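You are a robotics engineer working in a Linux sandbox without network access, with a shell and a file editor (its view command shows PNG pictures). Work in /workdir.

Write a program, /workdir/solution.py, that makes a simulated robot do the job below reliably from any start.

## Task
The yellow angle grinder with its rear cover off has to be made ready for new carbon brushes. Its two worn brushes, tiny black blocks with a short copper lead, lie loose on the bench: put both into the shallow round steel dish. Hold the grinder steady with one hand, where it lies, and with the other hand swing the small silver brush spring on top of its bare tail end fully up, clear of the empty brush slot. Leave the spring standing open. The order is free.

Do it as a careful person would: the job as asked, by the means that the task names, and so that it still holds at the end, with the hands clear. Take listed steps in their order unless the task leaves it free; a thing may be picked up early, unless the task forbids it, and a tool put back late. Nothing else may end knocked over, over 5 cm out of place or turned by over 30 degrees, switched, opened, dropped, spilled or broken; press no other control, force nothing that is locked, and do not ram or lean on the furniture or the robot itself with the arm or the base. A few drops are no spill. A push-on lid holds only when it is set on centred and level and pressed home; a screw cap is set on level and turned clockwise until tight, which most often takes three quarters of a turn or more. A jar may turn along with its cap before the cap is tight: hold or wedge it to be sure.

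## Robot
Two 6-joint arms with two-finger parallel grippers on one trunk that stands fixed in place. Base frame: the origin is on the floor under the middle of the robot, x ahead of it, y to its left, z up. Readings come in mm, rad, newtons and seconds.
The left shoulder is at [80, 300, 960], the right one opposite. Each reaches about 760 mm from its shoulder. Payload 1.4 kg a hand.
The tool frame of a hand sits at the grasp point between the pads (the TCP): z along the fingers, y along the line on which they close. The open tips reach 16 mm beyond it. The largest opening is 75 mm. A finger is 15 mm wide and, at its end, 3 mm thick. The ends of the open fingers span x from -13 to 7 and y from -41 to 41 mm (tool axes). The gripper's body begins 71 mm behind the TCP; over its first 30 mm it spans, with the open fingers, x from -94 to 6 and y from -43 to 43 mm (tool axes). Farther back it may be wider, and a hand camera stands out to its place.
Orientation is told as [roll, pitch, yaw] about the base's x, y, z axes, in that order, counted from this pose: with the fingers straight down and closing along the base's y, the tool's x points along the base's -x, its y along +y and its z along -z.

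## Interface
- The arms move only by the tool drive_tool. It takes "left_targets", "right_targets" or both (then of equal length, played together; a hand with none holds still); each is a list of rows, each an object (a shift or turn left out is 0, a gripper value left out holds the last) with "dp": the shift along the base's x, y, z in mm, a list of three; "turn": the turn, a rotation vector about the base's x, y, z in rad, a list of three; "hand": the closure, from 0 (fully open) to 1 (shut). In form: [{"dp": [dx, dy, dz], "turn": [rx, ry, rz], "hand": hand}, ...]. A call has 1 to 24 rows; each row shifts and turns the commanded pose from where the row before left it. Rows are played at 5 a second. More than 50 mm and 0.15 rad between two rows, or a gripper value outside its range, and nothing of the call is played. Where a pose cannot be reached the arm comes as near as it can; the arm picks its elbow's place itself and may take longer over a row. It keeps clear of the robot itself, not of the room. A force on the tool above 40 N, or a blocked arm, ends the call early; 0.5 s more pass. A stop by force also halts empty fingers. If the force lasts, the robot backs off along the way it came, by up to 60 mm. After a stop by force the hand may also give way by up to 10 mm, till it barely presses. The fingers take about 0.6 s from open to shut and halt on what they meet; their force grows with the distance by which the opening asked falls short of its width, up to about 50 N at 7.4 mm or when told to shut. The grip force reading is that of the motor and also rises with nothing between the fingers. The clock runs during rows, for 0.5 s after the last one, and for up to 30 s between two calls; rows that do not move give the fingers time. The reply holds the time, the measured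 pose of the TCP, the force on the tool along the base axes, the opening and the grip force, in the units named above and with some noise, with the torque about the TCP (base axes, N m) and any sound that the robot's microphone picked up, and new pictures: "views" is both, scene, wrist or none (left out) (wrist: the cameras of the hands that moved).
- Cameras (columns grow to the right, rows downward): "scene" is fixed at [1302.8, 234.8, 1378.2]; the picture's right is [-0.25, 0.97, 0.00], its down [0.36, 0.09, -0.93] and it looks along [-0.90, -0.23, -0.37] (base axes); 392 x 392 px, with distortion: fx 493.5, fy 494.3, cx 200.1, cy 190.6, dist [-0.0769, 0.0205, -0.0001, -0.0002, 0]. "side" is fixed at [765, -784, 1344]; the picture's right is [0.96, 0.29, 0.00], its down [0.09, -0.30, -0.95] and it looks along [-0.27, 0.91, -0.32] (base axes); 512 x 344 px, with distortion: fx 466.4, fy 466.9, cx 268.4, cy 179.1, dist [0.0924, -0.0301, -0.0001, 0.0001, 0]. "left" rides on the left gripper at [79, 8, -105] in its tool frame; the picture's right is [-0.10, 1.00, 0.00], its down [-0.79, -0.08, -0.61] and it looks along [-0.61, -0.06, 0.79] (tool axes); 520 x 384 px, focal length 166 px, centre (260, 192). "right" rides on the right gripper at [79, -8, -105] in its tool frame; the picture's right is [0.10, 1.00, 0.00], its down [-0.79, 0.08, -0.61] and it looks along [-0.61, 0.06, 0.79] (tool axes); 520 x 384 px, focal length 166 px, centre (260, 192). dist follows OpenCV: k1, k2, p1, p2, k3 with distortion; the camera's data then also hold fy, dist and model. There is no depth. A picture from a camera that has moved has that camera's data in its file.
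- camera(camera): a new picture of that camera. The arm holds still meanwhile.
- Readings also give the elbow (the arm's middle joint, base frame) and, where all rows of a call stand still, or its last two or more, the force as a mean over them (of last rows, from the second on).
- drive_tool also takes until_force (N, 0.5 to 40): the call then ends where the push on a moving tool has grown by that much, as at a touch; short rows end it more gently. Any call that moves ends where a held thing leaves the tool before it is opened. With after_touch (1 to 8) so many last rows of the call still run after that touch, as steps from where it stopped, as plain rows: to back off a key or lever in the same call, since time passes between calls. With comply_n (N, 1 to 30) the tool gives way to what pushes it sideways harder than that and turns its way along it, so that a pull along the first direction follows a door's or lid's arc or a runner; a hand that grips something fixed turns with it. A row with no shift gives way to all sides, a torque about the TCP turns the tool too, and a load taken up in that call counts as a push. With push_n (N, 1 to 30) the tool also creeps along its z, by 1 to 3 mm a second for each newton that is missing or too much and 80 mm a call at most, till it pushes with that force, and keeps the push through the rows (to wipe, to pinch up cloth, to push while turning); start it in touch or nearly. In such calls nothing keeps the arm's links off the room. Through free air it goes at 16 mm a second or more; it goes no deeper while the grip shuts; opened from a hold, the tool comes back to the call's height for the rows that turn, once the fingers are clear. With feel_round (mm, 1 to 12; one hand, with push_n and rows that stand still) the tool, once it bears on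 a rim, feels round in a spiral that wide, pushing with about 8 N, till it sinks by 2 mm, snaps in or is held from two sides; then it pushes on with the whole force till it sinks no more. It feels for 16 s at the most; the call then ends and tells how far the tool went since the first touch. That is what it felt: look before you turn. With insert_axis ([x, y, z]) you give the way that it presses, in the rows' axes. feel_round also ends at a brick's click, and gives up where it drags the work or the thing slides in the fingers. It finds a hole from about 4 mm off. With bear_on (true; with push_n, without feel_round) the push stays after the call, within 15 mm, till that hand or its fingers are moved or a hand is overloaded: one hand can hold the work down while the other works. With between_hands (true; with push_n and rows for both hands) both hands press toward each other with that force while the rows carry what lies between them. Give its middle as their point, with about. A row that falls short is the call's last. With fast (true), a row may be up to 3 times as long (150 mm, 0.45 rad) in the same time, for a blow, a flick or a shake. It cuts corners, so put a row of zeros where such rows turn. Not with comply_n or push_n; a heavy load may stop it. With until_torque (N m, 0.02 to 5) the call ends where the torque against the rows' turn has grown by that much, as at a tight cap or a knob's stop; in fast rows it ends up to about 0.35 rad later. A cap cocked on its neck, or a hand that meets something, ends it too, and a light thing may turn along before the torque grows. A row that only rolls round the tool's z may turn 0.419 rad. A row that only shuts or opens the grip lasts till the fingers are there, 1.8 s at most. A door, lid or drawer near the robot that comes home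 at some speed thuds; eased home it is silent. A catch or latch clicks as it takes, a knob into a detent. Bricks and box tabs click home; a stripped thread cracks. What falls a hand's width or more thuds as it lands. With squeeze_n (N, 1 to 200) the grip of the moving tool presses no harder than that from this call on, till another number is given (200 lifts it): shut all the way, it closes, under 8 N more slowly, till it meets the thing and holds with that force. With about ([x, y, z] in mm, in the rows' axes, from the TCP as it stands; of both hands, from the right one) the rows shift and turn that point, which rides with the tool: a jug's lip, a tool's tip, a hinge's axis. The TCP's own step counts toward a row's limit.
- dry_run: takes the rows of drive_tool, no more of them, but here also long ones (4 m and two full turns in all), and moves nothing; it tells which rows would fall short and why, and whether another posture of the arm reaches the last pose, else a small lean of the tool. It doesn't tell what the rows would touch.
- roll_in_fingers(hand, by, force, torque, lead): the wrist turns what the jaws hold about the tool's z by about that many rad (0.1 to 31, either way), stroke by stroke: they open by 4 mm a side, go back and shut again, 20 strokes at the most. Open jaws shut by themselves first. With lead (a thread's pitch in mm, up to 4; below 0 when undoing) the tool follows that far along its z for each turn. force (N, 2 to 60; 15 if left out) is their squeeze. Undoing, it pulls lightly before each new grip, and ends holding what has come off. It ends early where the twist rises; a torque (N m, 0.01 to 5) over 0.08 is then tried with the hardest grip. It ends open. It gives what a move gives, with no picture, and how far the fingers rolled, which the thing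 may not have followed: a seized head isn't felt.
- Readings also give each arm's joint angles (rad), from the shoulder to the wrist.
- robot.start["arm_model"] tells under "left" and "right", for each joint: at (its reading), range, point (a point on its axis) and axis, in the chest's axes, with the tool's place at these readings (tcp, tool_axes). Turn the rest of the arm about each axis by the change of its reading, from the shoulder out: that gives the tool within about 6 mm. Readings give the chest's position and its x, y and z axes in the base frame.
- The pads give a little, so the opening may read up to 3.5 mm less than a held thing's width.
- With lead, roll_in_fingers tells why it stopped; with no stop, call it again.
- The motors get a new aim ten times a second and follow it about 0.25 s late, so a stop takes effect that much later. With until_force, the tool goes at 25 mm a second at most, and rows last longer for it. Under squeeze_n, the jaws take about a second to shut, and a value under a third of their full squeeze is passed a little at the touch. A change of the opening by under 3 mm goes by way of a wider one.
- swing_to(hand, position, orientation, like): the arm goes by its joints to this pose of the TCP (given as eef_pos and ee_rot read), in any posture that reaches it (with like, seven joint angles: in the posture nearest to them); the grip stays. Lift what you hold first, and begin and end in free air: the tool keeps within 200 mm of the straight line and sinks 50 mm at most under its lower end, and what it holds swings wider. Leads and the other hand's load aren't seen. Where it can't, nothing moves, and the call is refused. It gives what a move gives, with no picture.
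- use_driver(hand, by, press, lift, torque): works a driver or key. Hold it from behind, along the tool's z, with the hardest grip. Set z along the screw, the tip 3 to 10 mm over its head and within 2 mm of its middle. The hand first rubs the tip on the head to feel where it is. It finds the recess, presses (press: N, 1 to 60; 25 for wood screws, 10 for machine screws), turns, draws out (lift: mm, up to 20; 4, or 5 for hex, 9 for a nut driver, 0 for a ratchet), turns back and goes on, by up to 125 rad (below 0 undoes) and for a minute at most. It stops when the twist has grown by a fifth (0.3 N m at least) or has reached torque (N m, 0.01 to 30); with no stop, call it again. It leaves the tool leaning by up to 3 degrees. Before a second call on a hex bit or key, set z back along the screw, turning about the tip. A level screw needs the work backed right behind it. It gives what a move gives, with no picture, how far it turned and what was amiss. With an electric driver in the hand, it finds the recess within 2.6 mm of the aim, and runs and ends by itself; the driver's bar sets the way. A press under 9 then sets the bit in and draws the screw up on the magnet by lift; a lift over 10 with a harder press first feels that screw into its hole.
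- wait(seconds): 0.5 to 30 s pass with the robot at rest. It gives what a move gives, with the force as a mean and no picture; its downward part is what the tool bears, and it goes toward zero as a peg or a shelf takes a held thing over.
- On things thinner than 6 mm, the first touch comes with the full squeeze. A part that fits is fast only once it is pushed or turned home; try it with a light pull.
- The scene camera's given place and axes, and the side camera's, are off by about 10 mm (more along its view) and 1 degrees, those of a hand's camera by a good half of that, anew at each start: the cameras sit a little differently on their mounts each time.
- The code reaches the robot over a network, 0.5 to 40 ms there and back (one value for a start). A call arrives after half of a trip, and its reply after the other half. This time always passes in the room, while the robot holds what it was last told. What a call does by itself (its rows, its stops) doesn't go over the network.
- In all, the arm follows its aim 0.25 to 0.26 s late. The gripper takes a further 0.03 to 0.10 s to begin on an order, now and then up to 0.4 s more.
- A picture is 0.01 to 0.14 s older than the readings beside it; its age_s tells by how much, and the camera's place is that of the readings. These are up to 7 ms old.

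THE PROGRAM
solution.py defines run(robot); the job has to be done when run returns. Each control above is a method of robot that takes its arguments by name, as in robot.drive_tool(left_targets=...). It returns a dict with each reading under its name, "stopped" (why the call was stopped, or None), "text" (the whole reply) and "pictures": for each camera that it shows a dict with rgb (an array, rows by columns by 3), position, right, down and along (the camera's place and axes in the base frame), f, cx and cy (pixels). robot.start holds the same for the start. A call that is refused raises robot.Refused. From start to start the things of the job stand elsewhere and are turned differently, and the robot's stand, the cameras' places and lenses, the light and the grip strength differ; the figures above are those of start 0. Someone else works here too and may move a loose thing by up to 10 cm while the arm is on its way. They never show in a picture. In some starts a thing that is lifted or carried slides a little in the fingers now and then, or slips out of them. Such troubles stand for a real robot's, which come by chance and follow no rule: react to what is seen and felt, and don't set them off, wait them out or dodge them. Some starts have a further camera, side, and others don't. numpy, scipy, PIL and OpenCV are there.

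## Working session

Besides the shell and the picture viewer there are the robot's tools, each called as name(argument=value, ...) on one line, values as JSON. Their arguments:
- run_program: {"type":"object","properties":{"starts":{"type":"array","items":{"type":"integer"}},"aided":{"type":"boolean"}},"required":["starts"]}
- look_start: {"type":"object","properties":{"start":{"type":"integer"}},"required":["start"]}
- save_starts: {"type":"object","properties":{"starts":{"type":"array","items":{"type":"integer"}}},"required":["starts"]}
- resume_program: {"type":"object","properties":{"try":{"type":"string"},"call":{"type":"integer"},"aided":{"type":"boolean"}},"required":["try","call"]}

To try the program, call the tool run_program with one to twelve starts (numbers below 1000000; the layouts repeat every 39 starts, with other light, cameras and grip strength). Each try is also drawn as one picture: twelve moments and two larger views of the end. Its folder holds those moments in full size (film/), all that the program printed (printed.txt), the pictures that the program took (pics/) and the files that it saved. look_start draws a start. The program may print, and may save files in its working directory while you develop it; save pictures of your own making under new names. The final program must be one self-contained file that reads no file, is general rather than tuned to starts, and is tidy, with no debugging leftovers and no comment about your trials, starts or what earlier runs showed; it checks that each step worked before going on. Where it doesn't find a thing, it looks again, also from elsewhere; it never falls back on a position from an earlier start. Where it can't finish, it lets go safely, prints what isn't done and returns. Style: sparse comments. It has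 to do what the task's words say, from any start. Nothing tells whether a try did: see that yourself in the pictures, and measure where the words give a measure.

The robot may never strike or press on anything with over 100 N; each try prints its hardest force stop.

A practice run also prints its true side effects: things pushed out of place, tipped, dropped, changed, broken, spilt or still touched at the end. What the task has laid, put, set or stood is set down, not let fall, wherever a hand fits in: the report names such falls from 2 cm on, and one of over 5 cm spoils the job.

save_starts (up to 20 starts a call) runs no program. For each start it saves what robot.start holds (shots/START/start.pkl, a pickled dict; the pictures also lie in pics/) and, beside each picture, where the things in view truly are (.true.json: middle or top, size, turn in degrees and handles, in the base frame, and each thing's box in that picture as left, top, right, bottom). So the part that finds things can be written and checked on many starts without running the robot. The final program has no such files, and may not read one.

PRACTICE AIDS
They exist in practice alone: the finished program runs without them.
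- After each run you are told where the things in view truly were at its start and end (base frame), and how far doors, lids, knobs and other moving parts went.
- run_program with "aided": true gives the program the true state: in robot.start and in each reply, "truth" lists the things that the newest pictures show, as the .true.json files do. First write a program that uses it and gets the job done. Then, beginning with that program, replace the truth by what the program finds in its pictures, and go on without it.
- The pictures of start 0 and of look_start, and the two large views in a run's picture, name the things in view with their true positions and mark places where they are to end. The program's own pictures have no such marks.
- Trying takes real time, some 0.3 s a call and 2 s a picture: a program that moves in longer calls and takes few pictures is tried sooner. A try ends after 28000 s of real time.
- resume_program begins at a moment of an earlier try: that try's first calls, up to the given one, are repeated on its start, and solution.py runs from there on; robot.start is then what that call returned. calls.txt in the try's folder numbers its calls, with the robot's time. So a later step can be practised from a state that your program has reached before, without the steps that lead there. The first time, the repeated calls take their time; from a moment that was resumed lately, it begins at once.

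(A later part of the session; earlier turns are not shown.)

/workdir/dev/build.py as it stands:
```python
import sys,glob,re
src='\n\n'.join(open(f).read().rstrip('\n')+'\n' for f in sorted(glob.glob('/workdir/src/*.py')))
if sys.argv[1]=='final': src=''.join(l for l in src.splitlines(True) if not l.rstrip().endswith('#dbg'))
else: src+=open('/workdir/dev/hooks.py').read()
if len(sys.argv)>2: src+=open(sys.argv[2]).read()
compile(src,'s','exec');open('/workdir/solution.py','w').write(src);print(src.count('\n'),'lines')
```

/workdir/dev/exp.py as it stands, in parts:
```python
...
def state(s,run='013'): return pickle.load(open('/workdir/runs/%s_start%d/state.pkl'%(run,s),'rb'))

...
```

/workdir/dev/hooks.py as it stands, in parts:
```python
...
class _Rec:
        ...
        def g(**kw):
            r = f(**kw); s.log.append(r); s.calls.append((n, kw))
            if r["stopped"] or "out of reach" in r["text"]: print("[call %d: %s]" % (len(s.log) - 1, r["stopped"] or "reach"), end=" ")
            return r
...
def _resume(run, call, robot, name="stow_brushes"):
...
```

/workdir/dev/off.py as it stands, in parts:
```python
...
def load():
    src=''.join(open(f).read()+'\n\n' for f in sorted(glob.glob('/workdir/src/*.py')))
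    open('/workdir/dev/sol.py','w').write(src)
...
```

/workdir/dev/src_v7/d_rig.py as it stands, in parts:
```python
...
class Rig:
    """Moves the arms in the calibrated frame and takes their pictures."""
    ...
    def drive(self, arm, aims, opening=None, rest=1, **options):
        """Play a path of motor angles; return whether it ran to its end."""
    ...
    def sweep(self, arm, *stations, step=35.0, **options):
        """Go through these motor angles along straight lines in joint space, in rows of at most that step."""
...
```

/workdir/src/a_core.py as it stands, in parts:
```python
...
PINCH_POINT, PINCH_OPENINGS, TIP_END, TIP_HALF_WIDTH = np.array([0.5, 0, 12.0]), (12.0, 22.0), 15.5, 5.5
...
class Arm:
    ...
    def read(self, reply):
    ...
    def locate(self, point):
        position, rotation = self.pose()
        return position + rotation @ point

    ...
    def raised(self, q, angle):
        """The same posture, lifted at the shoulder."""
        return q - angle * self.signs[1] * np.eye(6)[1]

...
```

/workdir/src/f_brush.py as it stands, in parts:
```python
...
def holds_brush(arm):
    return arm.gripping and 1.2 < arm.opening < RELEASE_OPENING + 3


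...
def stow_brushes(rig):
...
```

```bash
cd /workdir; cat src/d_rig.py src/e_map.py
```

```text
# ------------------------------------------------------------ moving the arms

class Rig:
    """Moves the arms in the calibrated frame and takes their pictures."""

    EASE = np.array([1, 0.2, 1, 1.5, 1, 0]) ** 2
    TRAIL = np.radians([[-0.2, -0.65, -0.45, -0.15, -0.4, -0.3], [0.15, 0.7, 0, 0.45, 0.25, 0.3]])
    SLACK = np.radians([0.15, 0, 0.05, 0.15, 0.15, 0])

    def __init__(self, robot):
        self.robot = robot
        self.arms = self.right, self.left = Arm(robot.start, "right"), Arm(robot.start, "left")
        self.survey = Survey(self.arms)
        self.reply, self.room = robot.start, None
        self.rng = np.random.default_rng(0)

    def other(self, arm):
        return self.left if arm is self.right else self.right

    def take_arm(self, cost):
        """The arm with the least cost, once the other one is out of its way."""
        arm = min(self.arms, key=cost)
        self.park(self.other(arm))
        return arm

    def park(self, arm):
        for _ in range(3):
            if np.array_equal(arm.aim, arm.home) or self.travel(arm, arm.home):
                return
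        raise Failure("the %s arm is blocked" % arm.name)

    def drive(self, arm, aims, opening=None, rest=1, **options):
        """Play a path of motor angles; return whether it ran to its end."""
        poses = [arm.forward(q)[:2] for q in [arm.aim, *aims]]
        rows = [{"dp": (b[0] - a[0]).tolist(), "turn": turn_vector(b[1] @ a[1].T).tolist()}
                for a, b in zip(poses, poses[1:])]
        rows += [{"dp": [0, 0, 0]} for _ in range(rest)]
        if opening is not None:
            rows[0]["hand"] = float(np.clip(1 - opening / MAX_OPENING, 0, 1))
            arm.gripping = opening == 0
        for k in range(0, len(rows), 24):
            self.reply = self.robot.drive_tool(**{arm.name + "_targets": rows[k:k + 24]}, **options)
            self.right.read(self.reply)
            self.left.read(self.reply)
            if self.reply["stopped"] or "out of reach" in self.reply["text"]:
                arm.aim = arm.q.copy()
                return False
        if len(aims):
            arm.aim = np.array(aims[-1])
        return True

    def sweep(self, arm, *stations, step=35.0, **options):
        """Go through these motor angles along straight lines in joint space, in rows of at most that step."""
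        aims = [arm.aim]
        for q in stations:
            for n in range(1, 400):
                leg = np.linspace(aims[-1], q, n + 1)
                poses = [arm.forward(a)[:2] for a in leg]
                if all(np.linalg.norm(b[0] - a[0]) < step and np.linalg.norm(turn_vector(b[1] @ a[1].T)) < 0.13
                       for a, b in zip(poses, poses[1:])):
                    break
            aims.extend(leg[1:])
        return self.drive(arm, aims[1:], **options)

    def clearances(self, arm, position, rotation, opening, allowance=0):
        """For each tool pose and each sphere of the hand and forearm, its gap to the things and to the bench.

        The fingers may come closer by the allowance to what the relief shows, which may be their own target.
        """
        def spheres(of, at, axes, width):
            hand = hand_spheres(of, width)
            wrist = at + axes @ of.wrist_in_tool
            forearm = wrist[..., None, :] + np.c_[[50, 110]] * unit(of.points[1] + 60 * UP - wrist)[..., None, :]
            centres = at[..., None, :] + hand[:, :3] @ np.swapaxes(axes, -1, -2)
            return np.concatenate([centres, forearm], -2), np.r_[hand[:, 3], 36, 36]

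        centres, radii = spheres(arm, position, rotation, opening)
        partner = self.other(arm)
        gaps = self.room.gaps(centres, allowance * np.interp(np.arange(len(radii)), [20, FINGER_SPHERES], [1, 0]))
        for centre, radius in zip(*spheres(partner, *partner.pose(), partner.opening)):
            if radius > 8:
                gaps = np.minimum(gaps, np.linalg.norm(centres - centre, axis=-1) - radius - 5)
        return gaps - radii, centres[..., 2] - self.room.bench - radii

    def clearance(self, arm, position, rotation, opening=MAX_OPENING):
        return np.minimum(*self.clearances(arm, position, rotation, opening)).min(-1)

    def travel(self, arm, q, opening=None):
        """Go to these motor angles, up and over whatever is in the way."""
        def gap(a, b):
            poses = [arm.pose(x) for x in np.linspace(a, b, 2 + int(np.abs(a - b).max() / 0.04))]
            return self.clearance(arm, *map(np.array, zip(*poses)), max(arm.opening, opening or 0)).min()

        def lowest(a, b):
            for angle in np.arange(0, 0.6, 0.02):
                if gap(arm.raised(a, angle), arm.raised(b, angle)) > TRAVEL_GAP:
                    return arm.raised(a, angle), arm.raised(b, angle)
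            raise Failure("there is no free way for the %s arm" % arm.name)

        start, end = lowest(lowest(arm.aim, arm.aim)[0], lowest(q, q)[0])
        return ((np.array_equal(start, arm.aim) or self.sweep(arm, start, step=16, rest=0))
                and self.sweep(arm, end, opening=opening, rest=2 * np.array_equal(end, q))
                and (np.array_equal(end, q) or self.sweep(arm, q, step=12, rest=2)))

    def glide(self, arm, position, rotation, step=8.0, onward=False, **options):
        """Go to a nearby pose along a straight line, leading each joint by what its friction takes.

        Onward from another glide, the joints that keep their direction keep the lead that they have shown to need.
        """
        start, axes = arm.pose()
        shares = np.linspace(0, 1, 2 + int(np.linalg.norm(position - start) / step))[1:]
        swing = turn_vector(rotation @ axes.T)
        aims, margins = zip(*(arm.inverse(start + s * (position - start), turn(s * swing) @ axes) for s in shares))
        change = aims[-1] - arm.q
        way = np.sign(change) * (np.abs(change) > np.radians(0.2))
        keep = (way == 0) | onward & (way == arm.way)
        lead = np.where(keep, arm.aim - arm.q, np.where(way > 0, self.TRAIL[1], self.TRAIL[0]))
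        arm.way = np.where(way == 0, arm.way, way)
        return min(margins) > -0.03 and self.sweep(arm, *(aims + lead), **{"rest": 2, **options})

    def nudge(self, arm, shift, point, **options):
        """Shift a point of the tool a little, sparing the joints that stick most."""
        position, rotation, points, axes = arm.forward(arm.true_angles(arm.q))
        jacobian = np.cross(axes, position + rotation @ point - points).T
        change = 0.7 * self.EASE * (jacobian.T @ np.linalg.solve(jacobian * self.EASE @ jacobian.T + 300 * np.eye(3), shift))
        way = np.sign(change) * (np.abs(change) > np.radians(0.08))
        slack = np.clip(self.SLACK - way * (arm.aim - arm.q), 0, np.radians(0.3))
        return self.sweep(arm, arm.aim + change + way * slack, step=6, **options)

    def settle(self, arm, target, point, tolerance=1.0):
        """Bring a point of the tool onto a nearby target; return how far off it stays."""
        sizes = [np.inf] * 4
        for _ in range(20):
            error = target - arm.locate(point)
            sizes.append(np.linalg.norm(error))
            stuck = min(sizes[-4:]) > max(4, sizes[-5] - 1)
            if sizes[-1] < tolerance * max(1, len(sizes) / 12) or stuck or not self.nudge(arm, error * min(1, 8 / sizes[-1]), point):
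                break
        return np.linalg.norm(target - arm.locate(point))

    def look(self, arm):
        """Take a picture once the arm has come to rest."""
        for _ in range(4):
            before = arm.q
            self.drive(arm, [])
            if np.abs(arm.q - before).max() < 0.006:
                break
        view = View(arm, self.robot.camera(camera=arm.name)["pictures"][arm.name])
        self.survey.add(view)
        return view

    def angles(self, arm, point, count):
        """A wide choice of the tool's azimuth, lean and roll for work at this point."""
        return self.rng.uniform([-1.1, 0, -2.2], [1.1, 1.5, 2.2], (count, 3)) + [arm.azimuth(point), 0, 0]

    def strain(self, arm, position, rotation, opening, allowance, comfort):
        """A cost that grows near the arm's limits and near obstacles."""
        q, margin = arm.inverse(position, rotation)
        cost, k = BARRED * (2 - 10 * margin), margin > -0.05
        things, bench = self.clearances(arm, position[k], rotation[k], opening, allowance)
        gap = np.minimum(things.min(1), bench[:, FINGER_SPHERES:].min(1))
        beyond = np.maximum(-10 * margin[k], -gap / 20)
        cost[k] = (1.5 * (0.9 - q[k, 2]).clip(0) ** 2 + 0.3 * (1 - margin[k] / 0.1).clip(0)
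                   + 2 * (1 - gap / comfort).clip(0) ** 2 + BARRED * (beyond > 0) * (1 + beyond))
        return cost

    def vantage(self, arm, target, directions, distances, extent, steepness, bias):
        """Motor angles for a close, open view of the target from a direction unlike the given ones."""
        n, rng = 12000, self.rng
        elevation = np.arcsin(rng.uniform(np.sin(steepness), 1, n))[:, None]
        direction = heading(rng.uniform(-np.pi, np.pi, n)) * np.cos(elevation) + UP * np.sin(elevation)
        distance = rng.uniform(*distances, n)
        rotation = attitude(*self.angles(arm, target, n).T)
        place, lens = arm.lens()
        position = target + direction * distance[:, None] - rotation @ place
        q, margin = arm.inverse(position, rotation)
        local = -np.einsum("ni,nij->nj", direction, rotation @ lens)
        depth = np.maximum(local[:, 2], 0.01)
        pixels = local[:, :2] / depth[:, None] * arm.focal + arm.centre
        room_in_picture = ndimage.distance_transform_edt(np.pad(arm.free_mask(arm.opening), 1))
        room_in_picture = ndimage.map_coordinates(room_in_picture, pixels.T[::-1] + 1, order=0)
        good = np.nonzero((margin > 0.04) & (room_in_picture > extent * arm.focal / distance / depth ** 1.5))[0]
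        good = good[self.clearance(arm, position[good], rotation[good], arm.opening) > 24]
        good = good[self.room.in_sight(target, target + direction[good])]
        if not len(good):
            return None, None
        novelty = np.min([np.linalg.norm(direction - d, axis=1) for d in directions] + [np.full(n, 0.65)], 0)
        cost = np.log(distance * depth ** 0.5) - 2.5 * novelty + 0.08 * np.abs(q - arm.q).max(1) - direction @ bias
        best = good[cost[good].argmin()]
        return arm.inverse(position[best], rotation[best])[0], direction[best]

    def inspect(self, arm, target, count, distances, extent, steepness=0.6, bias=(0, 0, 0)):
        """Take pictures of the target from several sides."""
        views, directions = [], []
        for _ in range(count):
            q, direction = self.vantage(arm, target, directions, distances, extent, steepness, bias)
            if q is not None and self.travel(arm, q):
                views.append(self.look(arm))
                directions.append(direction)
        self.survey.solve()
        return views
# ----------------------------------------------------------- mapping the room

def raise_hands(rig):
    """Bring both hands up from in front of the bench."""
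    for arm in rig.arms:
        x, y, z = arm.position
        for place, lean in (([x, y, 980], 0.1), ([x, y, 1030], 0.3), ([x + 30, y, 1120], 0.8)):
            if place[2] > z and not rig.sweep(arm, arm.inverse(np.array(place), attitude(0, lean))[0], rest=0):
                raise Failure("the %s arm is blocked" % arm.name)


def look_round(rig, further):
    for arm, side in ((rig.left, -1), (rig.right, 1)):
        for bearing, reach, height, swing, lean, roll in LOOKS:
            place = np.r_[arm.points[0][:2], height] + reach * heading(side * (bearing + further))
            q, margin = arm.inverse(place, attitude(side * (bearing + further + swing), lean, side * roll))
            if margin > 0 and rig.sweep(arm, q, rest=2):
                rig.look(arm)
                arm.home = q


def measure_bench(survey):
    """Calibrate the arms and return the height of the bench."""
    corners = (350, -450), (850, 450)
    survey.solve(12, 10)
    for arm in survey.arms:
        survey.sight_fingers(arm)
    survey.solve(2)
    height = fit_bench(survey.views, Area(*corners, 3), np.arange(840.0, 1000, 4))[0]
    height, slope = fit_bench(survey.views, Area(*corners, 2), height + np.arange(-14, 15, 2))
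    survey.level(slope)
    survey.solve()
    return fit_bench(survey.views, Area(*corners, 2), height + np.arange(-14, 15, 2))[0]


def map_room(rig):
    raise_hands(rig)
    views = rig.survey.views
    for further in (0, -0.25, 0.15):
        look_round(rig, further)
        try:
            bench = measure_bench(rig.survey)
        except Failure:
            continue
        dish, dish_fit = find_dish(views, Area(*WORKSPACE, 2), bench)
        grinder, grinder_fit = find_grinder(views, Area(*WORKSPACE, 5), bench)
        print("map", bench, dish, dish_fit, grinder, grinder_fit)  #dbg
        if dish_fit > 0.35 and grinder_fit > 0.3:
            rig.room = Room(views, bench, dish, grinder)
            return
    raise Failure("the dish and the grinder are not both to be seen")
```

```bash
cd /workdir; cat > dev/x_slip.py <<'EOF'

def _run(robot):
    RUN = ("086_start369", 60)
    rig = _resume(*RUN, robot, "map_room")
    plain = Rig.travel; state = {"n": 0}
    def travel(self, arm, q, opening=None):
        if holds_brush(arm) and state["n"] in WHEN:
            state["n"] += 1
            self.sweep(arm, arm.raised(arm.aim + 0.25 * (q - arm.aim), 0.05), step=16)
            print("DROP at", arm.locate(PINCH_POINT))
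            self.drive(arm, [], opening=16, rest=4); self.drive(arm, [], opening=0, rest=4)
        elif holds_brush(arm): state["n"] += 1
        return plain(self, arm, q, opening)
    WHEN = (0, 2)
    Rig.travel = travel
    try: stow_brushes(rig)
    except Failure as e: print("Not done", e)
def _finish(rec): print(open("dbg.txt").read())
EOF
python dev/build.py dev dev/x_slip.py
```

```text
1782 lines
```

resume_program(try="086_start369", call=60)

```text
start 369: the program ran to its end; ended at 628 s after 344 calls; force stops 0; side effects: none; picture: runs/087_start369/film.png
truly, at the start (base frame, mm): worn carbon brush middle [606.0, -124.0, 927.0], turned -56.0 degrees; steel parts dish middle [678.0, 31.0, 941.0], turned 101.0 degrees; used carbon brush middle [650.0, -126.0, 927.0], turned -90.0 degrees; angle grinder middle [531.0, 132.0, 959.0], turned 0.0 degrees; guard clamp lever middle [509.0, 271.0, 955.0], turned to -0.0 degrees (shut 0.0, open 70.0); solder spool middle [509.0, 392.0, 938.0], turned -90.0 degrees; rear cover middle [530.0, -291.0, 950.0], turned 1.0 degrees; worn grinding disc middle [530.0, 248.0, 938.0], turned -90.0 degrees; disc guard middle [540.0, 219.0, 940.0], turned to -0.0 degrees (shut -40.0, open 40.0); spindle lock button middle [520.0, 207.0, 1002.0], slid to -0.0 (shut 0.0, open 4.0); cover screw middle [519.0, -458.0, 923.0], turned -140.0 degrees; cross-head screwdriver middle [519.0, -113.0, 928.0], turned -66.0 degrees; tape lock slider middle [599.0, 384.0, 937.0], slid to 0.0 (shut 0.0, open 6.0); tape hook middle [603.0, 398.0, 937.0], slid to -0.0 (shut 0.0, open 48.0); grinder switch middle [565.0, 121.0, 963.0], slid to -0.0 (shut 0.0, open 12.0); grinder cord middle [629.0, -381.0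, 929.0]
truly, at the end (base frame, mm): worn carbon brush middle [671.0, 67.0, 938.0], turned 34.0 degrees; steel parts dish middle [678.0, 31.0, 941.0], turned 101.0 degrees; used carbon brush middle [689.0, -1.0, 937.0], turned -69.0 degrees; angle grinder middle [531.0, 132.0, 959.0], turned 0.0 degrees; upper brush spring middle [533.0, 59.0, 973.0], turned to 0.0 degrees (shut 0.0, open 80.0); spindle lock button middle [520.0, 207.0, 1002.0], slid to -0.0 (shut 0.0, open 4.0); guard clamp lever middle [509.0, 271.0, 955.0], turned to -0.0 degrees (shut 0.0, open 70.0); pin spanner middle [819.0, 7.0, 924.0], turned -84.0 degrees; solder offcut middle [576.0, -61.0, 921.0], turned -90.0 degrees; grinder switch middle [565.0, 121.0, 963.0], slid to -0.0 (shut 0.0, open 12.0); worn grinding disc middle [530.0, 248.0, 938.0], turned -90.0 degrees; grinder plug middle [740.0, -159.0, 933.0], turned -70.0 degrees; solder spool middle [509.0, 392.0, 938.0], turned -90.0 degrees; disc guard middle [540.0, 219.0, 940.0], turned to -0.0 degrees (shut -40.0, open 40.0); brush box flap middle [750.0, 175.0, 936.0], turned to -0.0 degrees (shut 0.0, open 130.0); carbon brush box middle [750.0, 175.0, 928.0], turned -76.0 degrees
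truly, parts that move: guard clamp lever turns from 0 (shut) to 70 (open) degrees: -0 at the start, -0 to -0 on the way, -0 at the end; disc guard turns from -40 (shut) to 40 (open) degrees: -0 at the start, -0 to -0 on the way, -0 at the end; spindle lock button slides from 0 (shut) to 4 (open) mm: -0 at the start, -0 to -0 on the way, -0 at the end; tape lock slider slides from 0 (shut) to 6 (open) mm: 0 at the start, 0 to 0 on the way, 0 at the end; tape hook slides from 0 (shut) to 48 (open) mm: -0 at the start, -0 to -0 on the way, -0 at the end; grinder switch slides from 0 (shut) to 12 (open) mm: -0 at the start, -0 to -0 on the way, -0 at the end; brush box flap turns from 0 (shut) to 130 (open) degrees: -0 at the start, -0 to -0 on the way, -0 at the end; combination pliers handle turns from 0 (shut) to 32 (open) degrees: 0 at the start, 0 to 0 on the way, 0 at the end
-0.2] shut 6.7 lifted 6.7
release cost 0.11 lean 0.92 tilt -0.76 bend 0.69 gap 9.5 [ 0.3  2.  30. ]
DROP at [ 652.2 -100.4  995.7]
dish [0. 0. 2.] 0.89 0.06 [-65.   0. -26.] dish [-2. -2.  2.] 0.77 0.02 [-19. -52. -26.] 
lead 1.00 [669.  26. 918.] True left 4 dish [-2.  0.  0.] 0.91 
lead 0.39 [694. 314. 927.] False left 3 dish  0.11 [0.64 bulk 0.24 copper 0.06 block 0.77] gold 0.52 [0.54 bulk 0.35 copper 0.07 block 0.88] gold 0.52 close 0.00 [-1.2  1.7  0.4] u [306.   0.   0.]

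lead 0.26 [ 601. -124.  933.] False right 3 dish [ 4.  0. -2.] 0.32 [0.40 bulk 0.02 copper 0.19 block 0.99] gold 0.38 close 0.40 [ 4.2 -6.1 -3.5] w [306.   0.   0.]
<brush1 call 114>
pinch cost 0.00 lean 0.76 tilt 0.05 open 22 bend 0.90 gap 16.0 [-1.3  0.  -4. ] others 2
sight [ 0.1  0.3 -0.1] 1.12 [-0.  -0.1  0.1] 1.30 [-0.8  0.   0.3] [-0.4  0.4 -0.7] shut 4.3 lifted 4.3
release cost 0.13 lean 0.89 tilt 0.77 bend 0.70 gap 10.2 [-2.9  8.1 30. ]
dish [0. 2. 2.] 0.76 down [-1.   0.5  0.4] 4.3
dish [2. 0. 2.] 0.86 0.39 [  1.  40. -23.] 0.02 [-65.  -5. -20.] 
lead 0.23 [679. 334. 927.] False left 3 dish  0.09 [0.55 bulk 0.88 copper 0.04 block 0.99] gold 0.51 close 0.00 [ 12.9 -15.3   0.9] u [297.   0.   0.]

lead 0.18 [ 720. -100.  918.] True right 4 dish [ 2. -2. -2.] 0.51 
lead 0.52 [ 641. -157.  920.] False right 3 dish  0.24 [0.64 bulk 0.02 copper 0.18 block 0.99] gold 0.46 close 0.64 [-0.3 -1.3 -0.5] u [264.  60.   0.]
<brush2 call 213>
pinch cost 0.07 lean 0.80 tilt -0.20 open 13 bend 0.66 gap 13.4 [13.2 -1.2 -5.3] others 1
sight [0.3 0.1 0.4] 0.93 [0.5 0.3 1.5] 1.07 [ 0.  -1.   0.9] [ 0.6 -0.6  0.7] shut 5.3 lifted 5.3
release cost 0.27 lean 1.09 tilt -0.48 bend 0.67 gap 11.3 [21.9 -7.5 30. ]
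DROP at [ 660.4 -120.   982.5]
dish [ 0. -2.  0.] 0.80 0.36 [ -1.  39. -24.] 0.05 [-58. -21. -20.] dish [ 0. -2.  0.] 0.79 0.51 [ -1.  39. -24.] 0.06 [-65.  -7. -26.] 
lead 1.00 [694.  17. 918.] True left 4 dish [0. 0. 0.] 0.86 
lead 0.27 [ 663. -127.  927.] False right 3 dish [ 0. -2. -2.] 0.36 [0.61 bulk 0.02 copper 0.25 block 0.99] gold 0.50 close 0.61 [-0.5  2.2  0.6] u [251.   0.   0.]
<brush3 call 295>
pinch cost 0.01 lean 0.84 tilt -0.35 open 15 bend 0.82 gap 15.8 [-0.2 -0.1 -2.3] others 4
sight [-0.1  0.3  0.7] 1.18 [-0.3  0.4  1.3] 1.19 [-0.6  0.2 -0.1] [ 0.3 -0.9  0.5] shut 5.0 lifted 5.0
release cost 0.21 lean 0.98 tilt -0.41 bend 0.68 gap 10.4 [ -3.2 -23.7  31.5]
dish [ 2. -2. -2.] 0.56 down [ 0.3  0.3 -0.2] 5.0
dish [0. 0. 0.] 0.86 0.42 [ -1.  39. -23.] 0.37 [  8. -38. -26.]
```

```bash
cd /workdir; ls shots | wc -l; ls shots/1 shots/1/pics; python - <<'EOF'
import json,glob,numpy as np
rows={}
for d in sorted(glob.glob('shots/*'),key=lambda s:int(s.split('/')[1])):
    n=int(d.split('/')[1]); T={}
    for f in glob.glob(d+'/**/*.true.json',recursive=True):
        j=json.load(open(f))
        for t in (j if isinstance(j,list) else j.get('things',j.values())):
            if isinstance(t,dict) and 'name' in t: T[t['name']]=t
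    if n%39 in rows: continue
    rows[n%39]=T
for k in sorted(rows):
    T=rows[k]; g=lambda s:np.array(T[s].get('middle')) if s in T else np.full(3,np.nan)
    G=g('angle grinder'); tr=lambda s:[v for kk,v in T.get(s,{}).items() if 'turn' in kk]
    print(k,G,tr('angle grinder'),'worn',g('worn carbon brush')-G*[1,1,0],tr('worn carbon brush'),'used',g('used carbon brush')-G*[1,1,0],tr('used carbon brush'),'dish',(g('steel parts dish')-G)[:2])
EOF
```

```text
39
shots/1:
pics
start.pkl

shots/1/pics:
000_left.json
000_left.png
000_left.true.json
000_right.json
000_right.png
000_right.true.json
000_scene.json
000_scene.png
000_scene.true.json
000_side.json
000_side.png
000_side.true.jsonTraceback (most recent call last):
  File "<stdin>", line 14, in <module>
TypeError: unsupported operand type(s) for *: 'NoneType' and 'int'
```

```bash
cd /workdir; cat src/c_find.py
```

```text
# ------------------------------------------------------------ finding things

def climb(score, best, steps, rounds=8, tries=150):
    """Maximise a score, which takes many guesses at once, by ever smaller random steps."""
    rng = np.random.default_rng(0)
    for k in range(rounds):
        guesses = np.vstack([best, best + rng.normal(size=(tries, len(best))) * steps * 0.65 ** k])
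        scores = score(guesses)
        best = guesses[scores.argmax()]
    return best, scores.max()


def peaks(image, area, spacing, count):
    """The cells of the highest local maxima."""
    cells = np.argwhere(image == ndimage.maximum_filter(image, int(spacing / area.step) | 1))
    return [tuple(c) for c in cells[np.argsort(-image[tuple(cells.T)])[:count]]]


def blend(views, image, area, height, prior=0.1, treat=lambda plane: plane):
    """The mean of the views' images on a level plane; near and steep views count most."""
    total, weights = 0, prior
    for view in views:
        plane, seen = view.on_plane(image(view), area, height)
        drop = max(view.position[2] - height, 1)
        distance = np.hypot(area.distance(view.position), drop)
        weight = cv2.erode(seen.astype(np.uint8), np.ones((5, 5))) * drop / distance * (200 / distance) ** 2
        total, weights = total + treat(plane) * weight, weights + weight
    return total / weights


def find_dish(views, area, bench):
    """The middle of the dish's rim, and the share of the rim that shows as an edge."""
    def edges(plane):
        across, along = np.gradient(area.blur(plane, 1.5), area.step)
        slope = across + 1j * along
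        return slope ** 2 / (area.blur(np.abs(slope) ** 2, 3) + 1e-4)

    reach = (DISH_RADIUS + 6) // area.step * area.step
    offset = Area([-reach] * 2, [reach] * 2, area.step).xy @ [1, 1j]
    ring = np.exp(-(np.abs(offset) - DISH_RADIUS) ** 2 / 8)
    ring = ring * np.exp(-2j * np.angle(offset)) / ring.sum()
    best = (None, 0)
    for height in bench + DISH_HEIGHT + np.arange(-4, 5, 2):
        score = signal.fftconvolve(blend(views, lambda v: v.light, area, height, treat=edges), ring, "same").real
        if score.max() > best[1]:
            best = np.r_[area.xy.reshape(-1, 2)[score.argmax()], height], score.max()
    return best


def grinder_axes(yaw):
    return Rotation.from_euler("ZX", np.stack([yaw, np.full_like(yaw, GRINDER_TILT)], -1)).as_matrix()


def on_grinder(pose, points):
    """Points of the grinder's own frame in the room, for one or many poses (x, y, z, yaw)."""
    return np.asarray(points) @ np.swapaxes(grinder_axes(pose[..., 3]), -1, -2) + pose[..., None, :3]


def body_score(views, poses, gap):
    """How well the yellow in the pictures ends at the outline that the grinder's body would have."""
    y, inner, outer = BODY_SECTIONS.T
    middles = on_grinder(poses, np.outer(np.r_[y, BODY_END], [0, 1, 0]) + GRINDER_AXIS)
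    axis, total, weights = grinder_axes(poses[:, 3])[:, None, :, 1], 0, 1.0
    for view in views:
        side = np.cross(axis, view.position - middles)
        distance, side = np.linalg.norm(side, axis=-1, keepdims=True), unit(side)
        facing, pairs = np.cross(side, axis), []
        for radius, end in ((inner - gap, -gap), (outer + gap, gap)):
            cosine = np.minimum(radius[:, None] / distance[:, :-1], 1)
            near = middles[:, :-1] + radius[:, None] * cosine * facing[:, :-1]
            wide = radius[:, None] * np.sqrt(1 - cosine ** 2) * side[:, :-1]
            flange = middles[:, -1:] + end * axis + 35 * facing[:, -1:] + np.c_[[-15, -5, 5, 15]] * side[:, -1:]
            pairs.append(np.hstack([near + wide, near - wide, flange]))
        yellow, seen = view.sample(np.array(pairs), view.yellow)
        weight = seen.all(0) * (200 / np.linalg.norm(pairs[0] - view.position, axis=-1)) ** 2
        total, weights = total + weight * (yellow[0] - yellow[1]), weights + weight
    return (total / weights).mean(1)


def find_grinder(views, area, bench):
    """The pose of the grinder by its yellow body, and how well it fits."""
    yellow = area.blur(blend(views, lambda v: v.yellow, area, bench + 55), 15)
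    fits = []
    for cell in peaks(yellow, area, 80, 4):
        along, yaw = grid([20, 50, 80, 110], np.arange(-np.pi, np.pi, 0.2)).T
        guesses = np.c_[np.r_[area.xy[cell], bench + POST_HEIGHT] - along[:, None] * heading(yaw + np.pi / 2), yaw]
        for guess in guesses[np.argsort(-body_score(views, guesses, 14))[:4]]:
            fits.append(climb(lambda poses: body_score(views, poses, 10), guess, [12, 12, 0, 0.12], 4, 60))
    pose = max(fits, key=lambda fit: fit[1])[0]
    return climb(lambda poses: body_score(views, poses, 2.5), pose, [4, 4, 2, 0.04])


def tail_score(views, poses, patches):
    """How well the red in the pictures correlates with that of patches on the tail."""
    points = [grid(np.arange(x0, x1, 1.2), np.arange(y0, y1, 1.2), [z], [red]) for x0, x1, y0, y1, z, red in patches]
    points, expected = np.hsplit(np.vstack(points), [3])
    total = 0
    for view in views:
        red, seen = view.sample(on_grinder(poses, points), np.sqrt(view.rgb[..., 0], dtype=np.float32))
        count = seen.sum(1, keepdims=True) + 1e-6
        a, b = (seen * (v - (v * seen).sum(1, keepdims=True) / count) for v in (red, expected.T))
        total = total + (a * b).sum(1) / np.sqrt((a * a).sum(1) * (b * b).sum(1) + 1e-6) * seen.mean(1)
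    return total / len(views)


def fit_tail(views, pose, doubt=5.0):
    """The grinder's pose from close pictures of its brush holder, and how well the holder fits."""
    pose = climb(lambda poses: tail_score(views, poses, TAIL_PATCHES), pose, [doubt, doubt, 2, 0], 5, 400)[0]
    return climb(lambda poses: tail_score(views, poses, HOLDER_PATCHES), pose, [0.8, 0.8, 0.8, 0], 6)


def spring_angle(views, pose):
    """How far the spring stands open, by the silver line of its arm, and how clearly that line shows."""
    angles = np.radians(np.arange(-6.0, 87))
    out, across = heading(SPRING_SHUT + angles)[:, None], heading(SPRING_SHUT + angles + np.pi / 2)[:, None]
    line, total = out * np.c_[np.arange(4.5, SPRING_LENGTH, 0.7)] + SPRING_LEVEL * UP, 0
    for view in views:
        own = climb(lambda poses: tail_score([view], poses, HOLDER_PATCHES), pose, [0.7, 0.7, 0, 0], 5, 60)[0]
        (middle, *beside), seen = view.sample(on_grinder(own, np.array([line + k * across for k in (0, -1.6, 1.6)])),
                                              np.log(view.rgb[..., 2] + np.float32(25)))
        total = total + (seen.all(0) * (middle - np.max(beside, 0))).mean(1)
    return angles[total.argmax()], total.max() / len(views)


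def spots(image, area, size, reach, rank):
    """How far the image stands out from a ring round each cell, of which the highest rank - 1 places may be taken."""
    image = area.blur(image, size)
    shifts = np.round(reach * heading(np.arange(12) * np.pi / 6)[:, :2] / area.step)
    ring = np.sort([ndimage.shift(image, shift, order=0, mode="nearest") for shift in shifts], 0)
    return image - ring[-rank].clip(0)


def find_brushes(views, area, bench, count=8):
    """Places where a brass terminal shows beside a carbon block, as (score, terminal), the best first."""
    heights = bench + np.arange(2, 17, 1.5)
    brass = np.array([spots(blend(views, lambda v: v.contrast["brass"], area, h, 0.2), area, 1, 8, 1) for h in heights])
    carbon = spots(blend(views, lambda v: v.contrast["carbon"], area, bench + 2.5, 0.2), area, 1.5, 11, 2)
    alone = (1.1 - 1.5 * area.blur(blend(views, lambda v: v.yellow, area, bench + 10), 12)).clip(0.2, 1)
    found = []
    for cell in peaks(brass.max(0), area, 18, 8 * count):
        column, block = brass[(...,) + cell], carbon[area.distance(area.xy[cell]) < 14].max()
        score = np.sqrt(max(column.max(), 0) * max(block, 0)) * alone[cell]
        found.append((score, np.r_[area.xy[cell], heights[column.argmax()]]))
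    return sorted(found, key=lambda f: -f[0])[:count]


def placed(poses, points):
    """Points of a thing in the room, for one or many poses (x, y, z, yaw, pitch, roll)."""
    return points @ np.swapaxes(Rotation.from_euler("ZYX", poses[..., 3:]).as_matrix(), -1, -2) + poses[..., None, :3]


def brush_score(views, poses, form):
    """How well the pictures show a brush of this form at the poses."""
    def shown(points, image):
        values, seen = map(np.array, zip(*(view.sample(placed(poses, points), image(view)) for view in views)))
        return np.where(seen, values, np.nan)

    middle, half_size, lead = map(np.array, form)
    block = np.nan_to_num(np.fmin.reduce(shown(box(middle, half_size - 0.5, 1.7), lambda v: v.foreign)) - 0.75).mean(1)
    terminal = shown(box(0, TERMINAL_HALF_SIZE - 0.4, 1.3), lambda v: v.contrast["brass"] + 0.5 * v.foreign)
    copper = shown(polyline(lead), lambda v: v.contrast["copper"])
    return (block * (0.6 + half_size.prod() / 70) + np.nan_to_num(terminal).mean((0, 2))
            + 2.5 * np.nan_to_num(copper).mean((0, 2)))


def carve(views, points):
    """How surely each point is solid: in no picture does the bench show behind it."""
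    foreign, seen = map(np.array, zip(*(view.sample(points, view.foreign) for view in views)))
    return np.where(seen, foreign, 1).min(0) * (seen.sum(0) >= 2)


class Brush:
    """A brush as fitted to close pictures, how much the thing is like one, and the solid points of things near it."""

    def __init__(self, views, place, bench):
        self.brass, terminal = find_brushes(views, Area(place - 30, place + 30, 0.5), bench, 3)[0]
        points = box(np.r_[terminal[:2], bench + 10], [25, 25, 8.75], 1.25)
        solid = carve(views, points)
        near = (solid > 0.6) & (np.linalg.norm(points - terminal, axis=1) < 3.5)
        self._fit(views, points[near].mean(0) if near.sum() > 8 else terminal, bench)
        distance, raised = cKDTree(self.points).query(points)[0], points[:, 2] > self.floor + 2.5
        self.others = points[(solid > 0.95) & (distance > 3.5) & raised]

        # Other things have brass tabs too, but on a bulky body and with no copper lead.
        shell = raised & (np.abs(distance - 5) < 1.5) & (np.linalg.norm(points - self.grips[1], axis=1) < 12)
        bulk = (solid[shell] > 0.6).sum() / max(shell.sum(), 1)
        lead = points[np.abs(np.linalg.norm(points - self.terminal, axis=1) - 4.7) < 2.3]
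        copper = np.sort([view.shows(lead, "copper") for view in views], 0)[-2].max()
        golden = np.median([view.shows(box(self.terminal, [1.2] * 3, 1.2), "gold").mean() for view in views])
        block = carve(views, box(self.grips[1], [1.5] * 3, 1.5)).mean()
        signs = golden / 0.2, block / 0.7, copper / 0.08, (0.06 + 1.2 * min(copper, 0.33) - bulk) / 0.12
        self.likeness = self.brass * np.clip(min(signs), 0, 1) ** 2
        self.doubtful = self.brass > 0.16 and golden > 0.15 and bulk < 0.4 and self.likeness < 0.34
        print("[%.2f bulk %.2f copper %.2f block %.2f] gold %.2f" % (self.brass, bulk, copper, block, golden), end=" ")  #dbg

        # Where a brush leans on something, only its terminal can be told from that thing.
        self.leaning = bulk > 0.1
        if self.leaning:
            self.grips, self.points = self.grips[[0, 0]], box(self.terminal, TERMINAL_HALF_SIZE, 2)
            self.others = points[(solid > 0.95) & (np.linalg.norm(points - self.terminal, axis=1) > 4.5) & raised]

    def _fit(self, views, terminal, bench):
        angles = np.arange(24) * np.pi / 12
        rests = np.vstack([grid(angles, angles, [0]), grid(angles, [0], [-np.pi / 2, np.pi / 2])])
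        fits = []
        for form in BRUSH_FORMS:
            middle, half_size, lead = form
            outline = np.vstack([box(0, TERMINAL_HALF_SIZE, 4), box(middle, half_size, 3),
                                 polyline(lead) + [0, 0.8, 0], polyline(lead) - [0, 0.8, 0]])
            poses = np.c_[np.tile(terminal, (len(rests), 1)), rests]
            afloat = np.abs(placed(poses, outline)[..., 2].min(1) - bench)
            poses = poses[afloat <= max(7, afloat.min())]
            for pose in poses[np.argsort(0.17 * (poses[:, 4] != 0) - brush_score(views, poses, form))[:3]]:
                pose, fit = climb(lambda p: brush_score(views, p, form), pose, [0.7, 0.7, 0.7, 0.1, 0, 0], 5, 60)
                fits.append((fit - 0.17 * (pose[4] != 0), pose, form, outline))
        _, self.pose, self.form, outline = max(fits, key=lambda fit: fit[0])
        self.terminal, self.points = self.pose[:3], placed(self.pose, outline)
        self.grips = placed(self.pose, np.array([[0, 0, 0], self.form[0]]))
        self.floor = (2 * self.points[:, 2].min() + bench) / 3

    def sight(self, view):
        """How far from its place the brush shows, across the line of sight, and how clearly."""
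        along = unit(self.terminal - view.position)
        side = unit(np.cross(along, view.rotation[:, 1]))
        across = np.c_[[side, np.cross(along, side)], np.zeros((2, 3))]

        def score(shifts):
            return brush_score([view], self.pose + shifts @ across, self.form)

        shifts = grid(np.arange(-6, 6.1), np.arange(-6, 6.1))
        shift, fit = climb(score, shifts[score(shifts).argmax()], 0.5, 4, 40)
        return shift @ across[:, :3], fit


def count_terminals(views, dish, bench):
    """The number of brass terminals that show in the dish."""
    points = grid(np.arange(-66.0, 67), np.arange(-66.0, 67), np.arange(1, 20, 1.5))
    points = points[np.hypot(*points.T[:2]) < 66] + [*dish[:2], bench + DISH_FLOOR]
    blurs = [1.1 * view.f / np.linalg.norm(view.position - dish) for view in views]
    brass = np.array([np.multiply(*view.sample(points, cv2.GaussianBlur(view.contrast["gold"], (0, 0), blur)))
                      for view, blur in zip(views, blurs)])
    for count in range(2):
        score = (brass.mean(0) + np.sort(brass, 0)[-2]) / 2
        print("%.2f" % score.max(), (points[score.argmax()] - dish).round(), end=" ")  #dbg
        if score.max() < 0.18:
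            return count
        best = points[score.argmax()]
        for values, view in zip(brass, views):
            values[np.linalg.norm(np.cross(points - best, unit(best - view.position)), axis=1) < 7] = 0
    return 2
```

```bash
cd /workdir; head -c 700 shots/1/pics/000_scene.true.json
```

```text
{"time_s": 0.0, "things": [{"name": "worn carbon brush", "centre": [660.0, -75.0, 927.0], "size": [14.0, 6.0, 15.0], "yaw": 63.0, "tilt": 0, "foot_top_z": [920.0, 935.0], "box": [97, 288, 105, 296]}, {"name": "steel parts dish", "centre": [665.0, 30.0, 941.0], "size": [150.0, 146.0, 42.0], "yaw": -90.0, "tilt": 0, "foot_top_z": [920.0, 962.0], "box": [114, 255, 209, 329]}, {"name": "used carbon brush", "centre": [650.0, -126.0, 927.0], "size": [14.0, 6.0, 16.0], "yaw": -90.0, "tilt": 90, "foot_top_z": [920.0, 934.0], "box": [70, 279, 81, 288]}, {"name": "angle grinder", "centre": [531.0, 132.0, 959.0], "size": [76.0, 66.0, 279.0], "yaw": 0.0, "tilt": 99, "foot_top_z": [905.0, 1013.0], "box":
```

```bash
cd /workdir; python - <<'EOF'
import json,glob,numpy as np
rows={}
for d in sorted(glob.glob('shots/*'),key=lambda s:int(s.split('/')[1])):
    n=int(d.split('/')[1]); T={}
    for f in glob.glob(d+'/**/*.true.json',recursive=True):
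        for t in json.load(open(f))['things']: T[t['name']]=t
    rows.setdefault(n%39,T)
for k in sorted(rows):
    T=rows[k]; g=lambda s:np.array(T[s]['centre']) if s in T else np.full(3,np.nan)
    G=g('angle grinder'); tr=lambda s:(T[s]['yaw'],T[s]['tilt']) if s in T else None
    print(k,G[:2],tr('angle grinder')[0],'worn',g('worn carbon brush')-G*[1,1,0],tr('worn carbon brush'),'used',g('used carbon brush')-G*[1,1,0],tr('used carbon brush'),'dish',(g('steel parts dish')-G)[:2])
EOF
```

```text
0 [531. 132.] 0.0 worn [  86. -301.  927.] (168.0, 0) used [ 119. -258.  927.] (-90.0, 90) dish [ 170. -123.]
1 [531. 132.] 0.0 worn [ 129. -207.  927.] (63.0, 0) used [ 119. -258.  927.] (-90.0, 90) dish [ 134. -102.]
2 [531. 132.] 0.0 worn [  97. -201.  927.] (-61.0, 0) used [ 119. -258.  927.] (-90.0, 90) dish [146. -81.]
3 [431. 132.] 0.0 worn [ 147. -271.  927.] (78.0, 0) used [ 119. -258.  927.] (-90.0, 90) dish [142. -99.]
4 [531. 132.] 0.0 worn [  80. -306.  927.] (20.0, 0) used [ 119. -258.  927.] (-90.0, 90) dish [ 134. -102.]
5 [531. 132.] 0.0 worn [  72. -267.  927.] (107.0, 0) used [ 119. -258.  927.] (-90.0, 90) dish [ 141. -135.]
6 [531.  82.] 0.0 worn [ 126. -318.  927.] (-79.0, 0) used [ 119. -258.  927.] (-90.0, 90) dish [143. -84.]
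7 [531.  82.] 0.0 worn [  66. -214.  927.] (-174.0, 0) used [ 119. -258.  927.] (-90.0, 90) dish [ 145. -103.]
8 [531. 132.] 0.0 worn [ 110. -298.  927.] (20.0, 0) used [ 119. -258.  927.] (-90.0, 90) dish [142. -97.]
9 [531.  32.] 0.0 worn [ 120. -217.  927.] (40.0, 0) used [ 119. -258.  927.] (-90.0, 90) dish [ 134. -102.]
10 [381. 182.] 0.0 worn [ 165. -232.  927.] (-85.0, 0) used [ 119. -258.  927.] (-90.0, 90) dish [ 153. -109.]
11 [531. 132.] 0.0 worn [ 134. -225.  927.] (14.0, 0) used [ 119. -258.  927.] (-90.0, 90) dish [ 134. -102.]
12 [381. 182.] 0.0 worn [ 149. -321.  929.] (105.0, 23) used [ 119. -258.  927.] (-90.0, 90) dish [160. -92.]
13 [581. 182.] 0.0 worn [ 128. -223.  927.] (149.0, 0) used [ 119. -258.  927.] (-90.0, 90) dish [ 134. -102.]
14 [581. 182.] 0.0 worn [ 206. -232.  927.] (13.0, 0) used [ 119. -258.  927.] (-90.0, 90) dish [ 139. -114.]
15 [531. 132.] 0.0 worn [ 178. -239.  927.] (108.0, 0) used [ 119. -258.  927.] (-90.0, 90) dish [150. -99.]
16 [531. 132.] 0.0 worn [ 102. -294.  927.] (-135.0, 0) used [ 119. -258.  927.] (-90.0, 90) dish [147. -82.]
17 [531. 132.] 0.0 worn [  78. -265.  927.] (66.0, 0) used [ 119. -258.  927.] (-90.0, 90) dish [ 134. -102.]
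18 [531. 132.] 0.0 worn [  75. -256.  927.] (-56.0, 0) used [ 119. -258.  927.] (-90.0, 90) dish [ 147. -101.]
19 [531. 132.] 0.0 worn [  71. -311.  927.] (-84.0, 0) used [ 119. -258.  927.] (-90.0, 90) dish [ 139. -144.]
20 [531. 132.] 0.0 worn [ 111. -316.  927.] (84.0, 0) used [ 119. -258.  927.] (-90.0, 90) dish [143. -83.]
21 [581. 132.] 0.0 worn [ 209. -201.  927.] (-113.0, 0) used [ 119. -258.  927.] (-90.0, 90) dish [ 134. -102.]
22 [531. 132.] 0.0 worn [ 138. -306.  927.] (31.0, 0) used [ 119. -258.  927.] (-90.0, 90) dish [134. -78.]
23 [531. 132.] 0.0 worn [  92. -295.  927.] (-175.0, 0) used [ 119. -258.  927.] (-90.0, 90) dish [155. -98.]
24 [531. 132.] 0.0 worn [  74. -303.  927.] (89.0, 0) used [ 119. -258.  927.] (-90.0, 90) dish [ 137. -143.]
25 [531. 132.] 0.0 worn [ 137. -296.  927.] (-122.0, 0) used [ 119. -258.  927.] (-90.0, 90) dish [139. -71.]
26 [531.  32.] 0.0 worn [ 118. -236.  927.] (34.0, 0) used [ 119. -258.  927.] (-90.0, 90) dish [ 134. -102.]
27 [531. 132.] 0.0 worn [ 106. -330.  927.] (-34.0, 0) used [ 119. -258.  927.] (-90.0, 90) dish [142. -86.]
28 [531.  82.] 0.0 worn [ 164. -214.  927.] (126.0, 0) used [ 119. -258.  927.] (-90.0, 90) dish [ 134. -102.]
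29 [531. 132.] 0.0 worn [ 196. -220.  927.] (-156.0, 0) used [ 119. -258.  927.] (-90.0, 90) dish [152. -86.]
30 [531.  32.] 0.0 worn [ 145. -205.  927.] (45.0, 0) used [ 119. -258.  927.] (-90.0, 90) dish [ 134. -102.]
31 [531. 132.] 0.0 worn [  67. -334.  927.] (-25.0, 0) used [ 119. -258.  927.] (-90.0, 90) dish [ 146. -100.]
32 [531.  82.] 0.0 worn [ 152. -277.  927.] (-19.0, 0) used [ 119. -258.  927.] (-90.0, 90) dish [ 134. -102.]
33 [531. 132.] 0.0 worn [ 156. -279.  927.] (-93.0, 0) used [ 119. -258.  927.] (-90.0, 90) dish [ 134. -102.]
34 [531.  32.] 0.0 worn [ 192. -238.  927.] (-64.0, 0) used [ 119. -258.  927.] (-90.0, 90) dish [138. -92.]
35 [531. 132.] 0.0 worn [  78. -250.  927.] (-129.0, 0) used [ 119. -258.  927.] (-90.0, 90) dish [147. -90.]
36 [531.  82.] 0.0 worn [ 117. -225.  927.] (155.0, 0) used [ 119. -258.  927.] (-90.0, 90) dish [154. -93.]
37 [531. 132.] 0.0 worn [ 101. -340.  927.] (-138.0, 0) used [ 119. -258.  927.] (-90.0, 90) dish [161. -87.]
38 [531. 132.] 0.0 worn [ 205. -174.  927.] (112.0, 0) used [ 119. -258.  927.] (-90.0, 90) dish [144. -77.]
```

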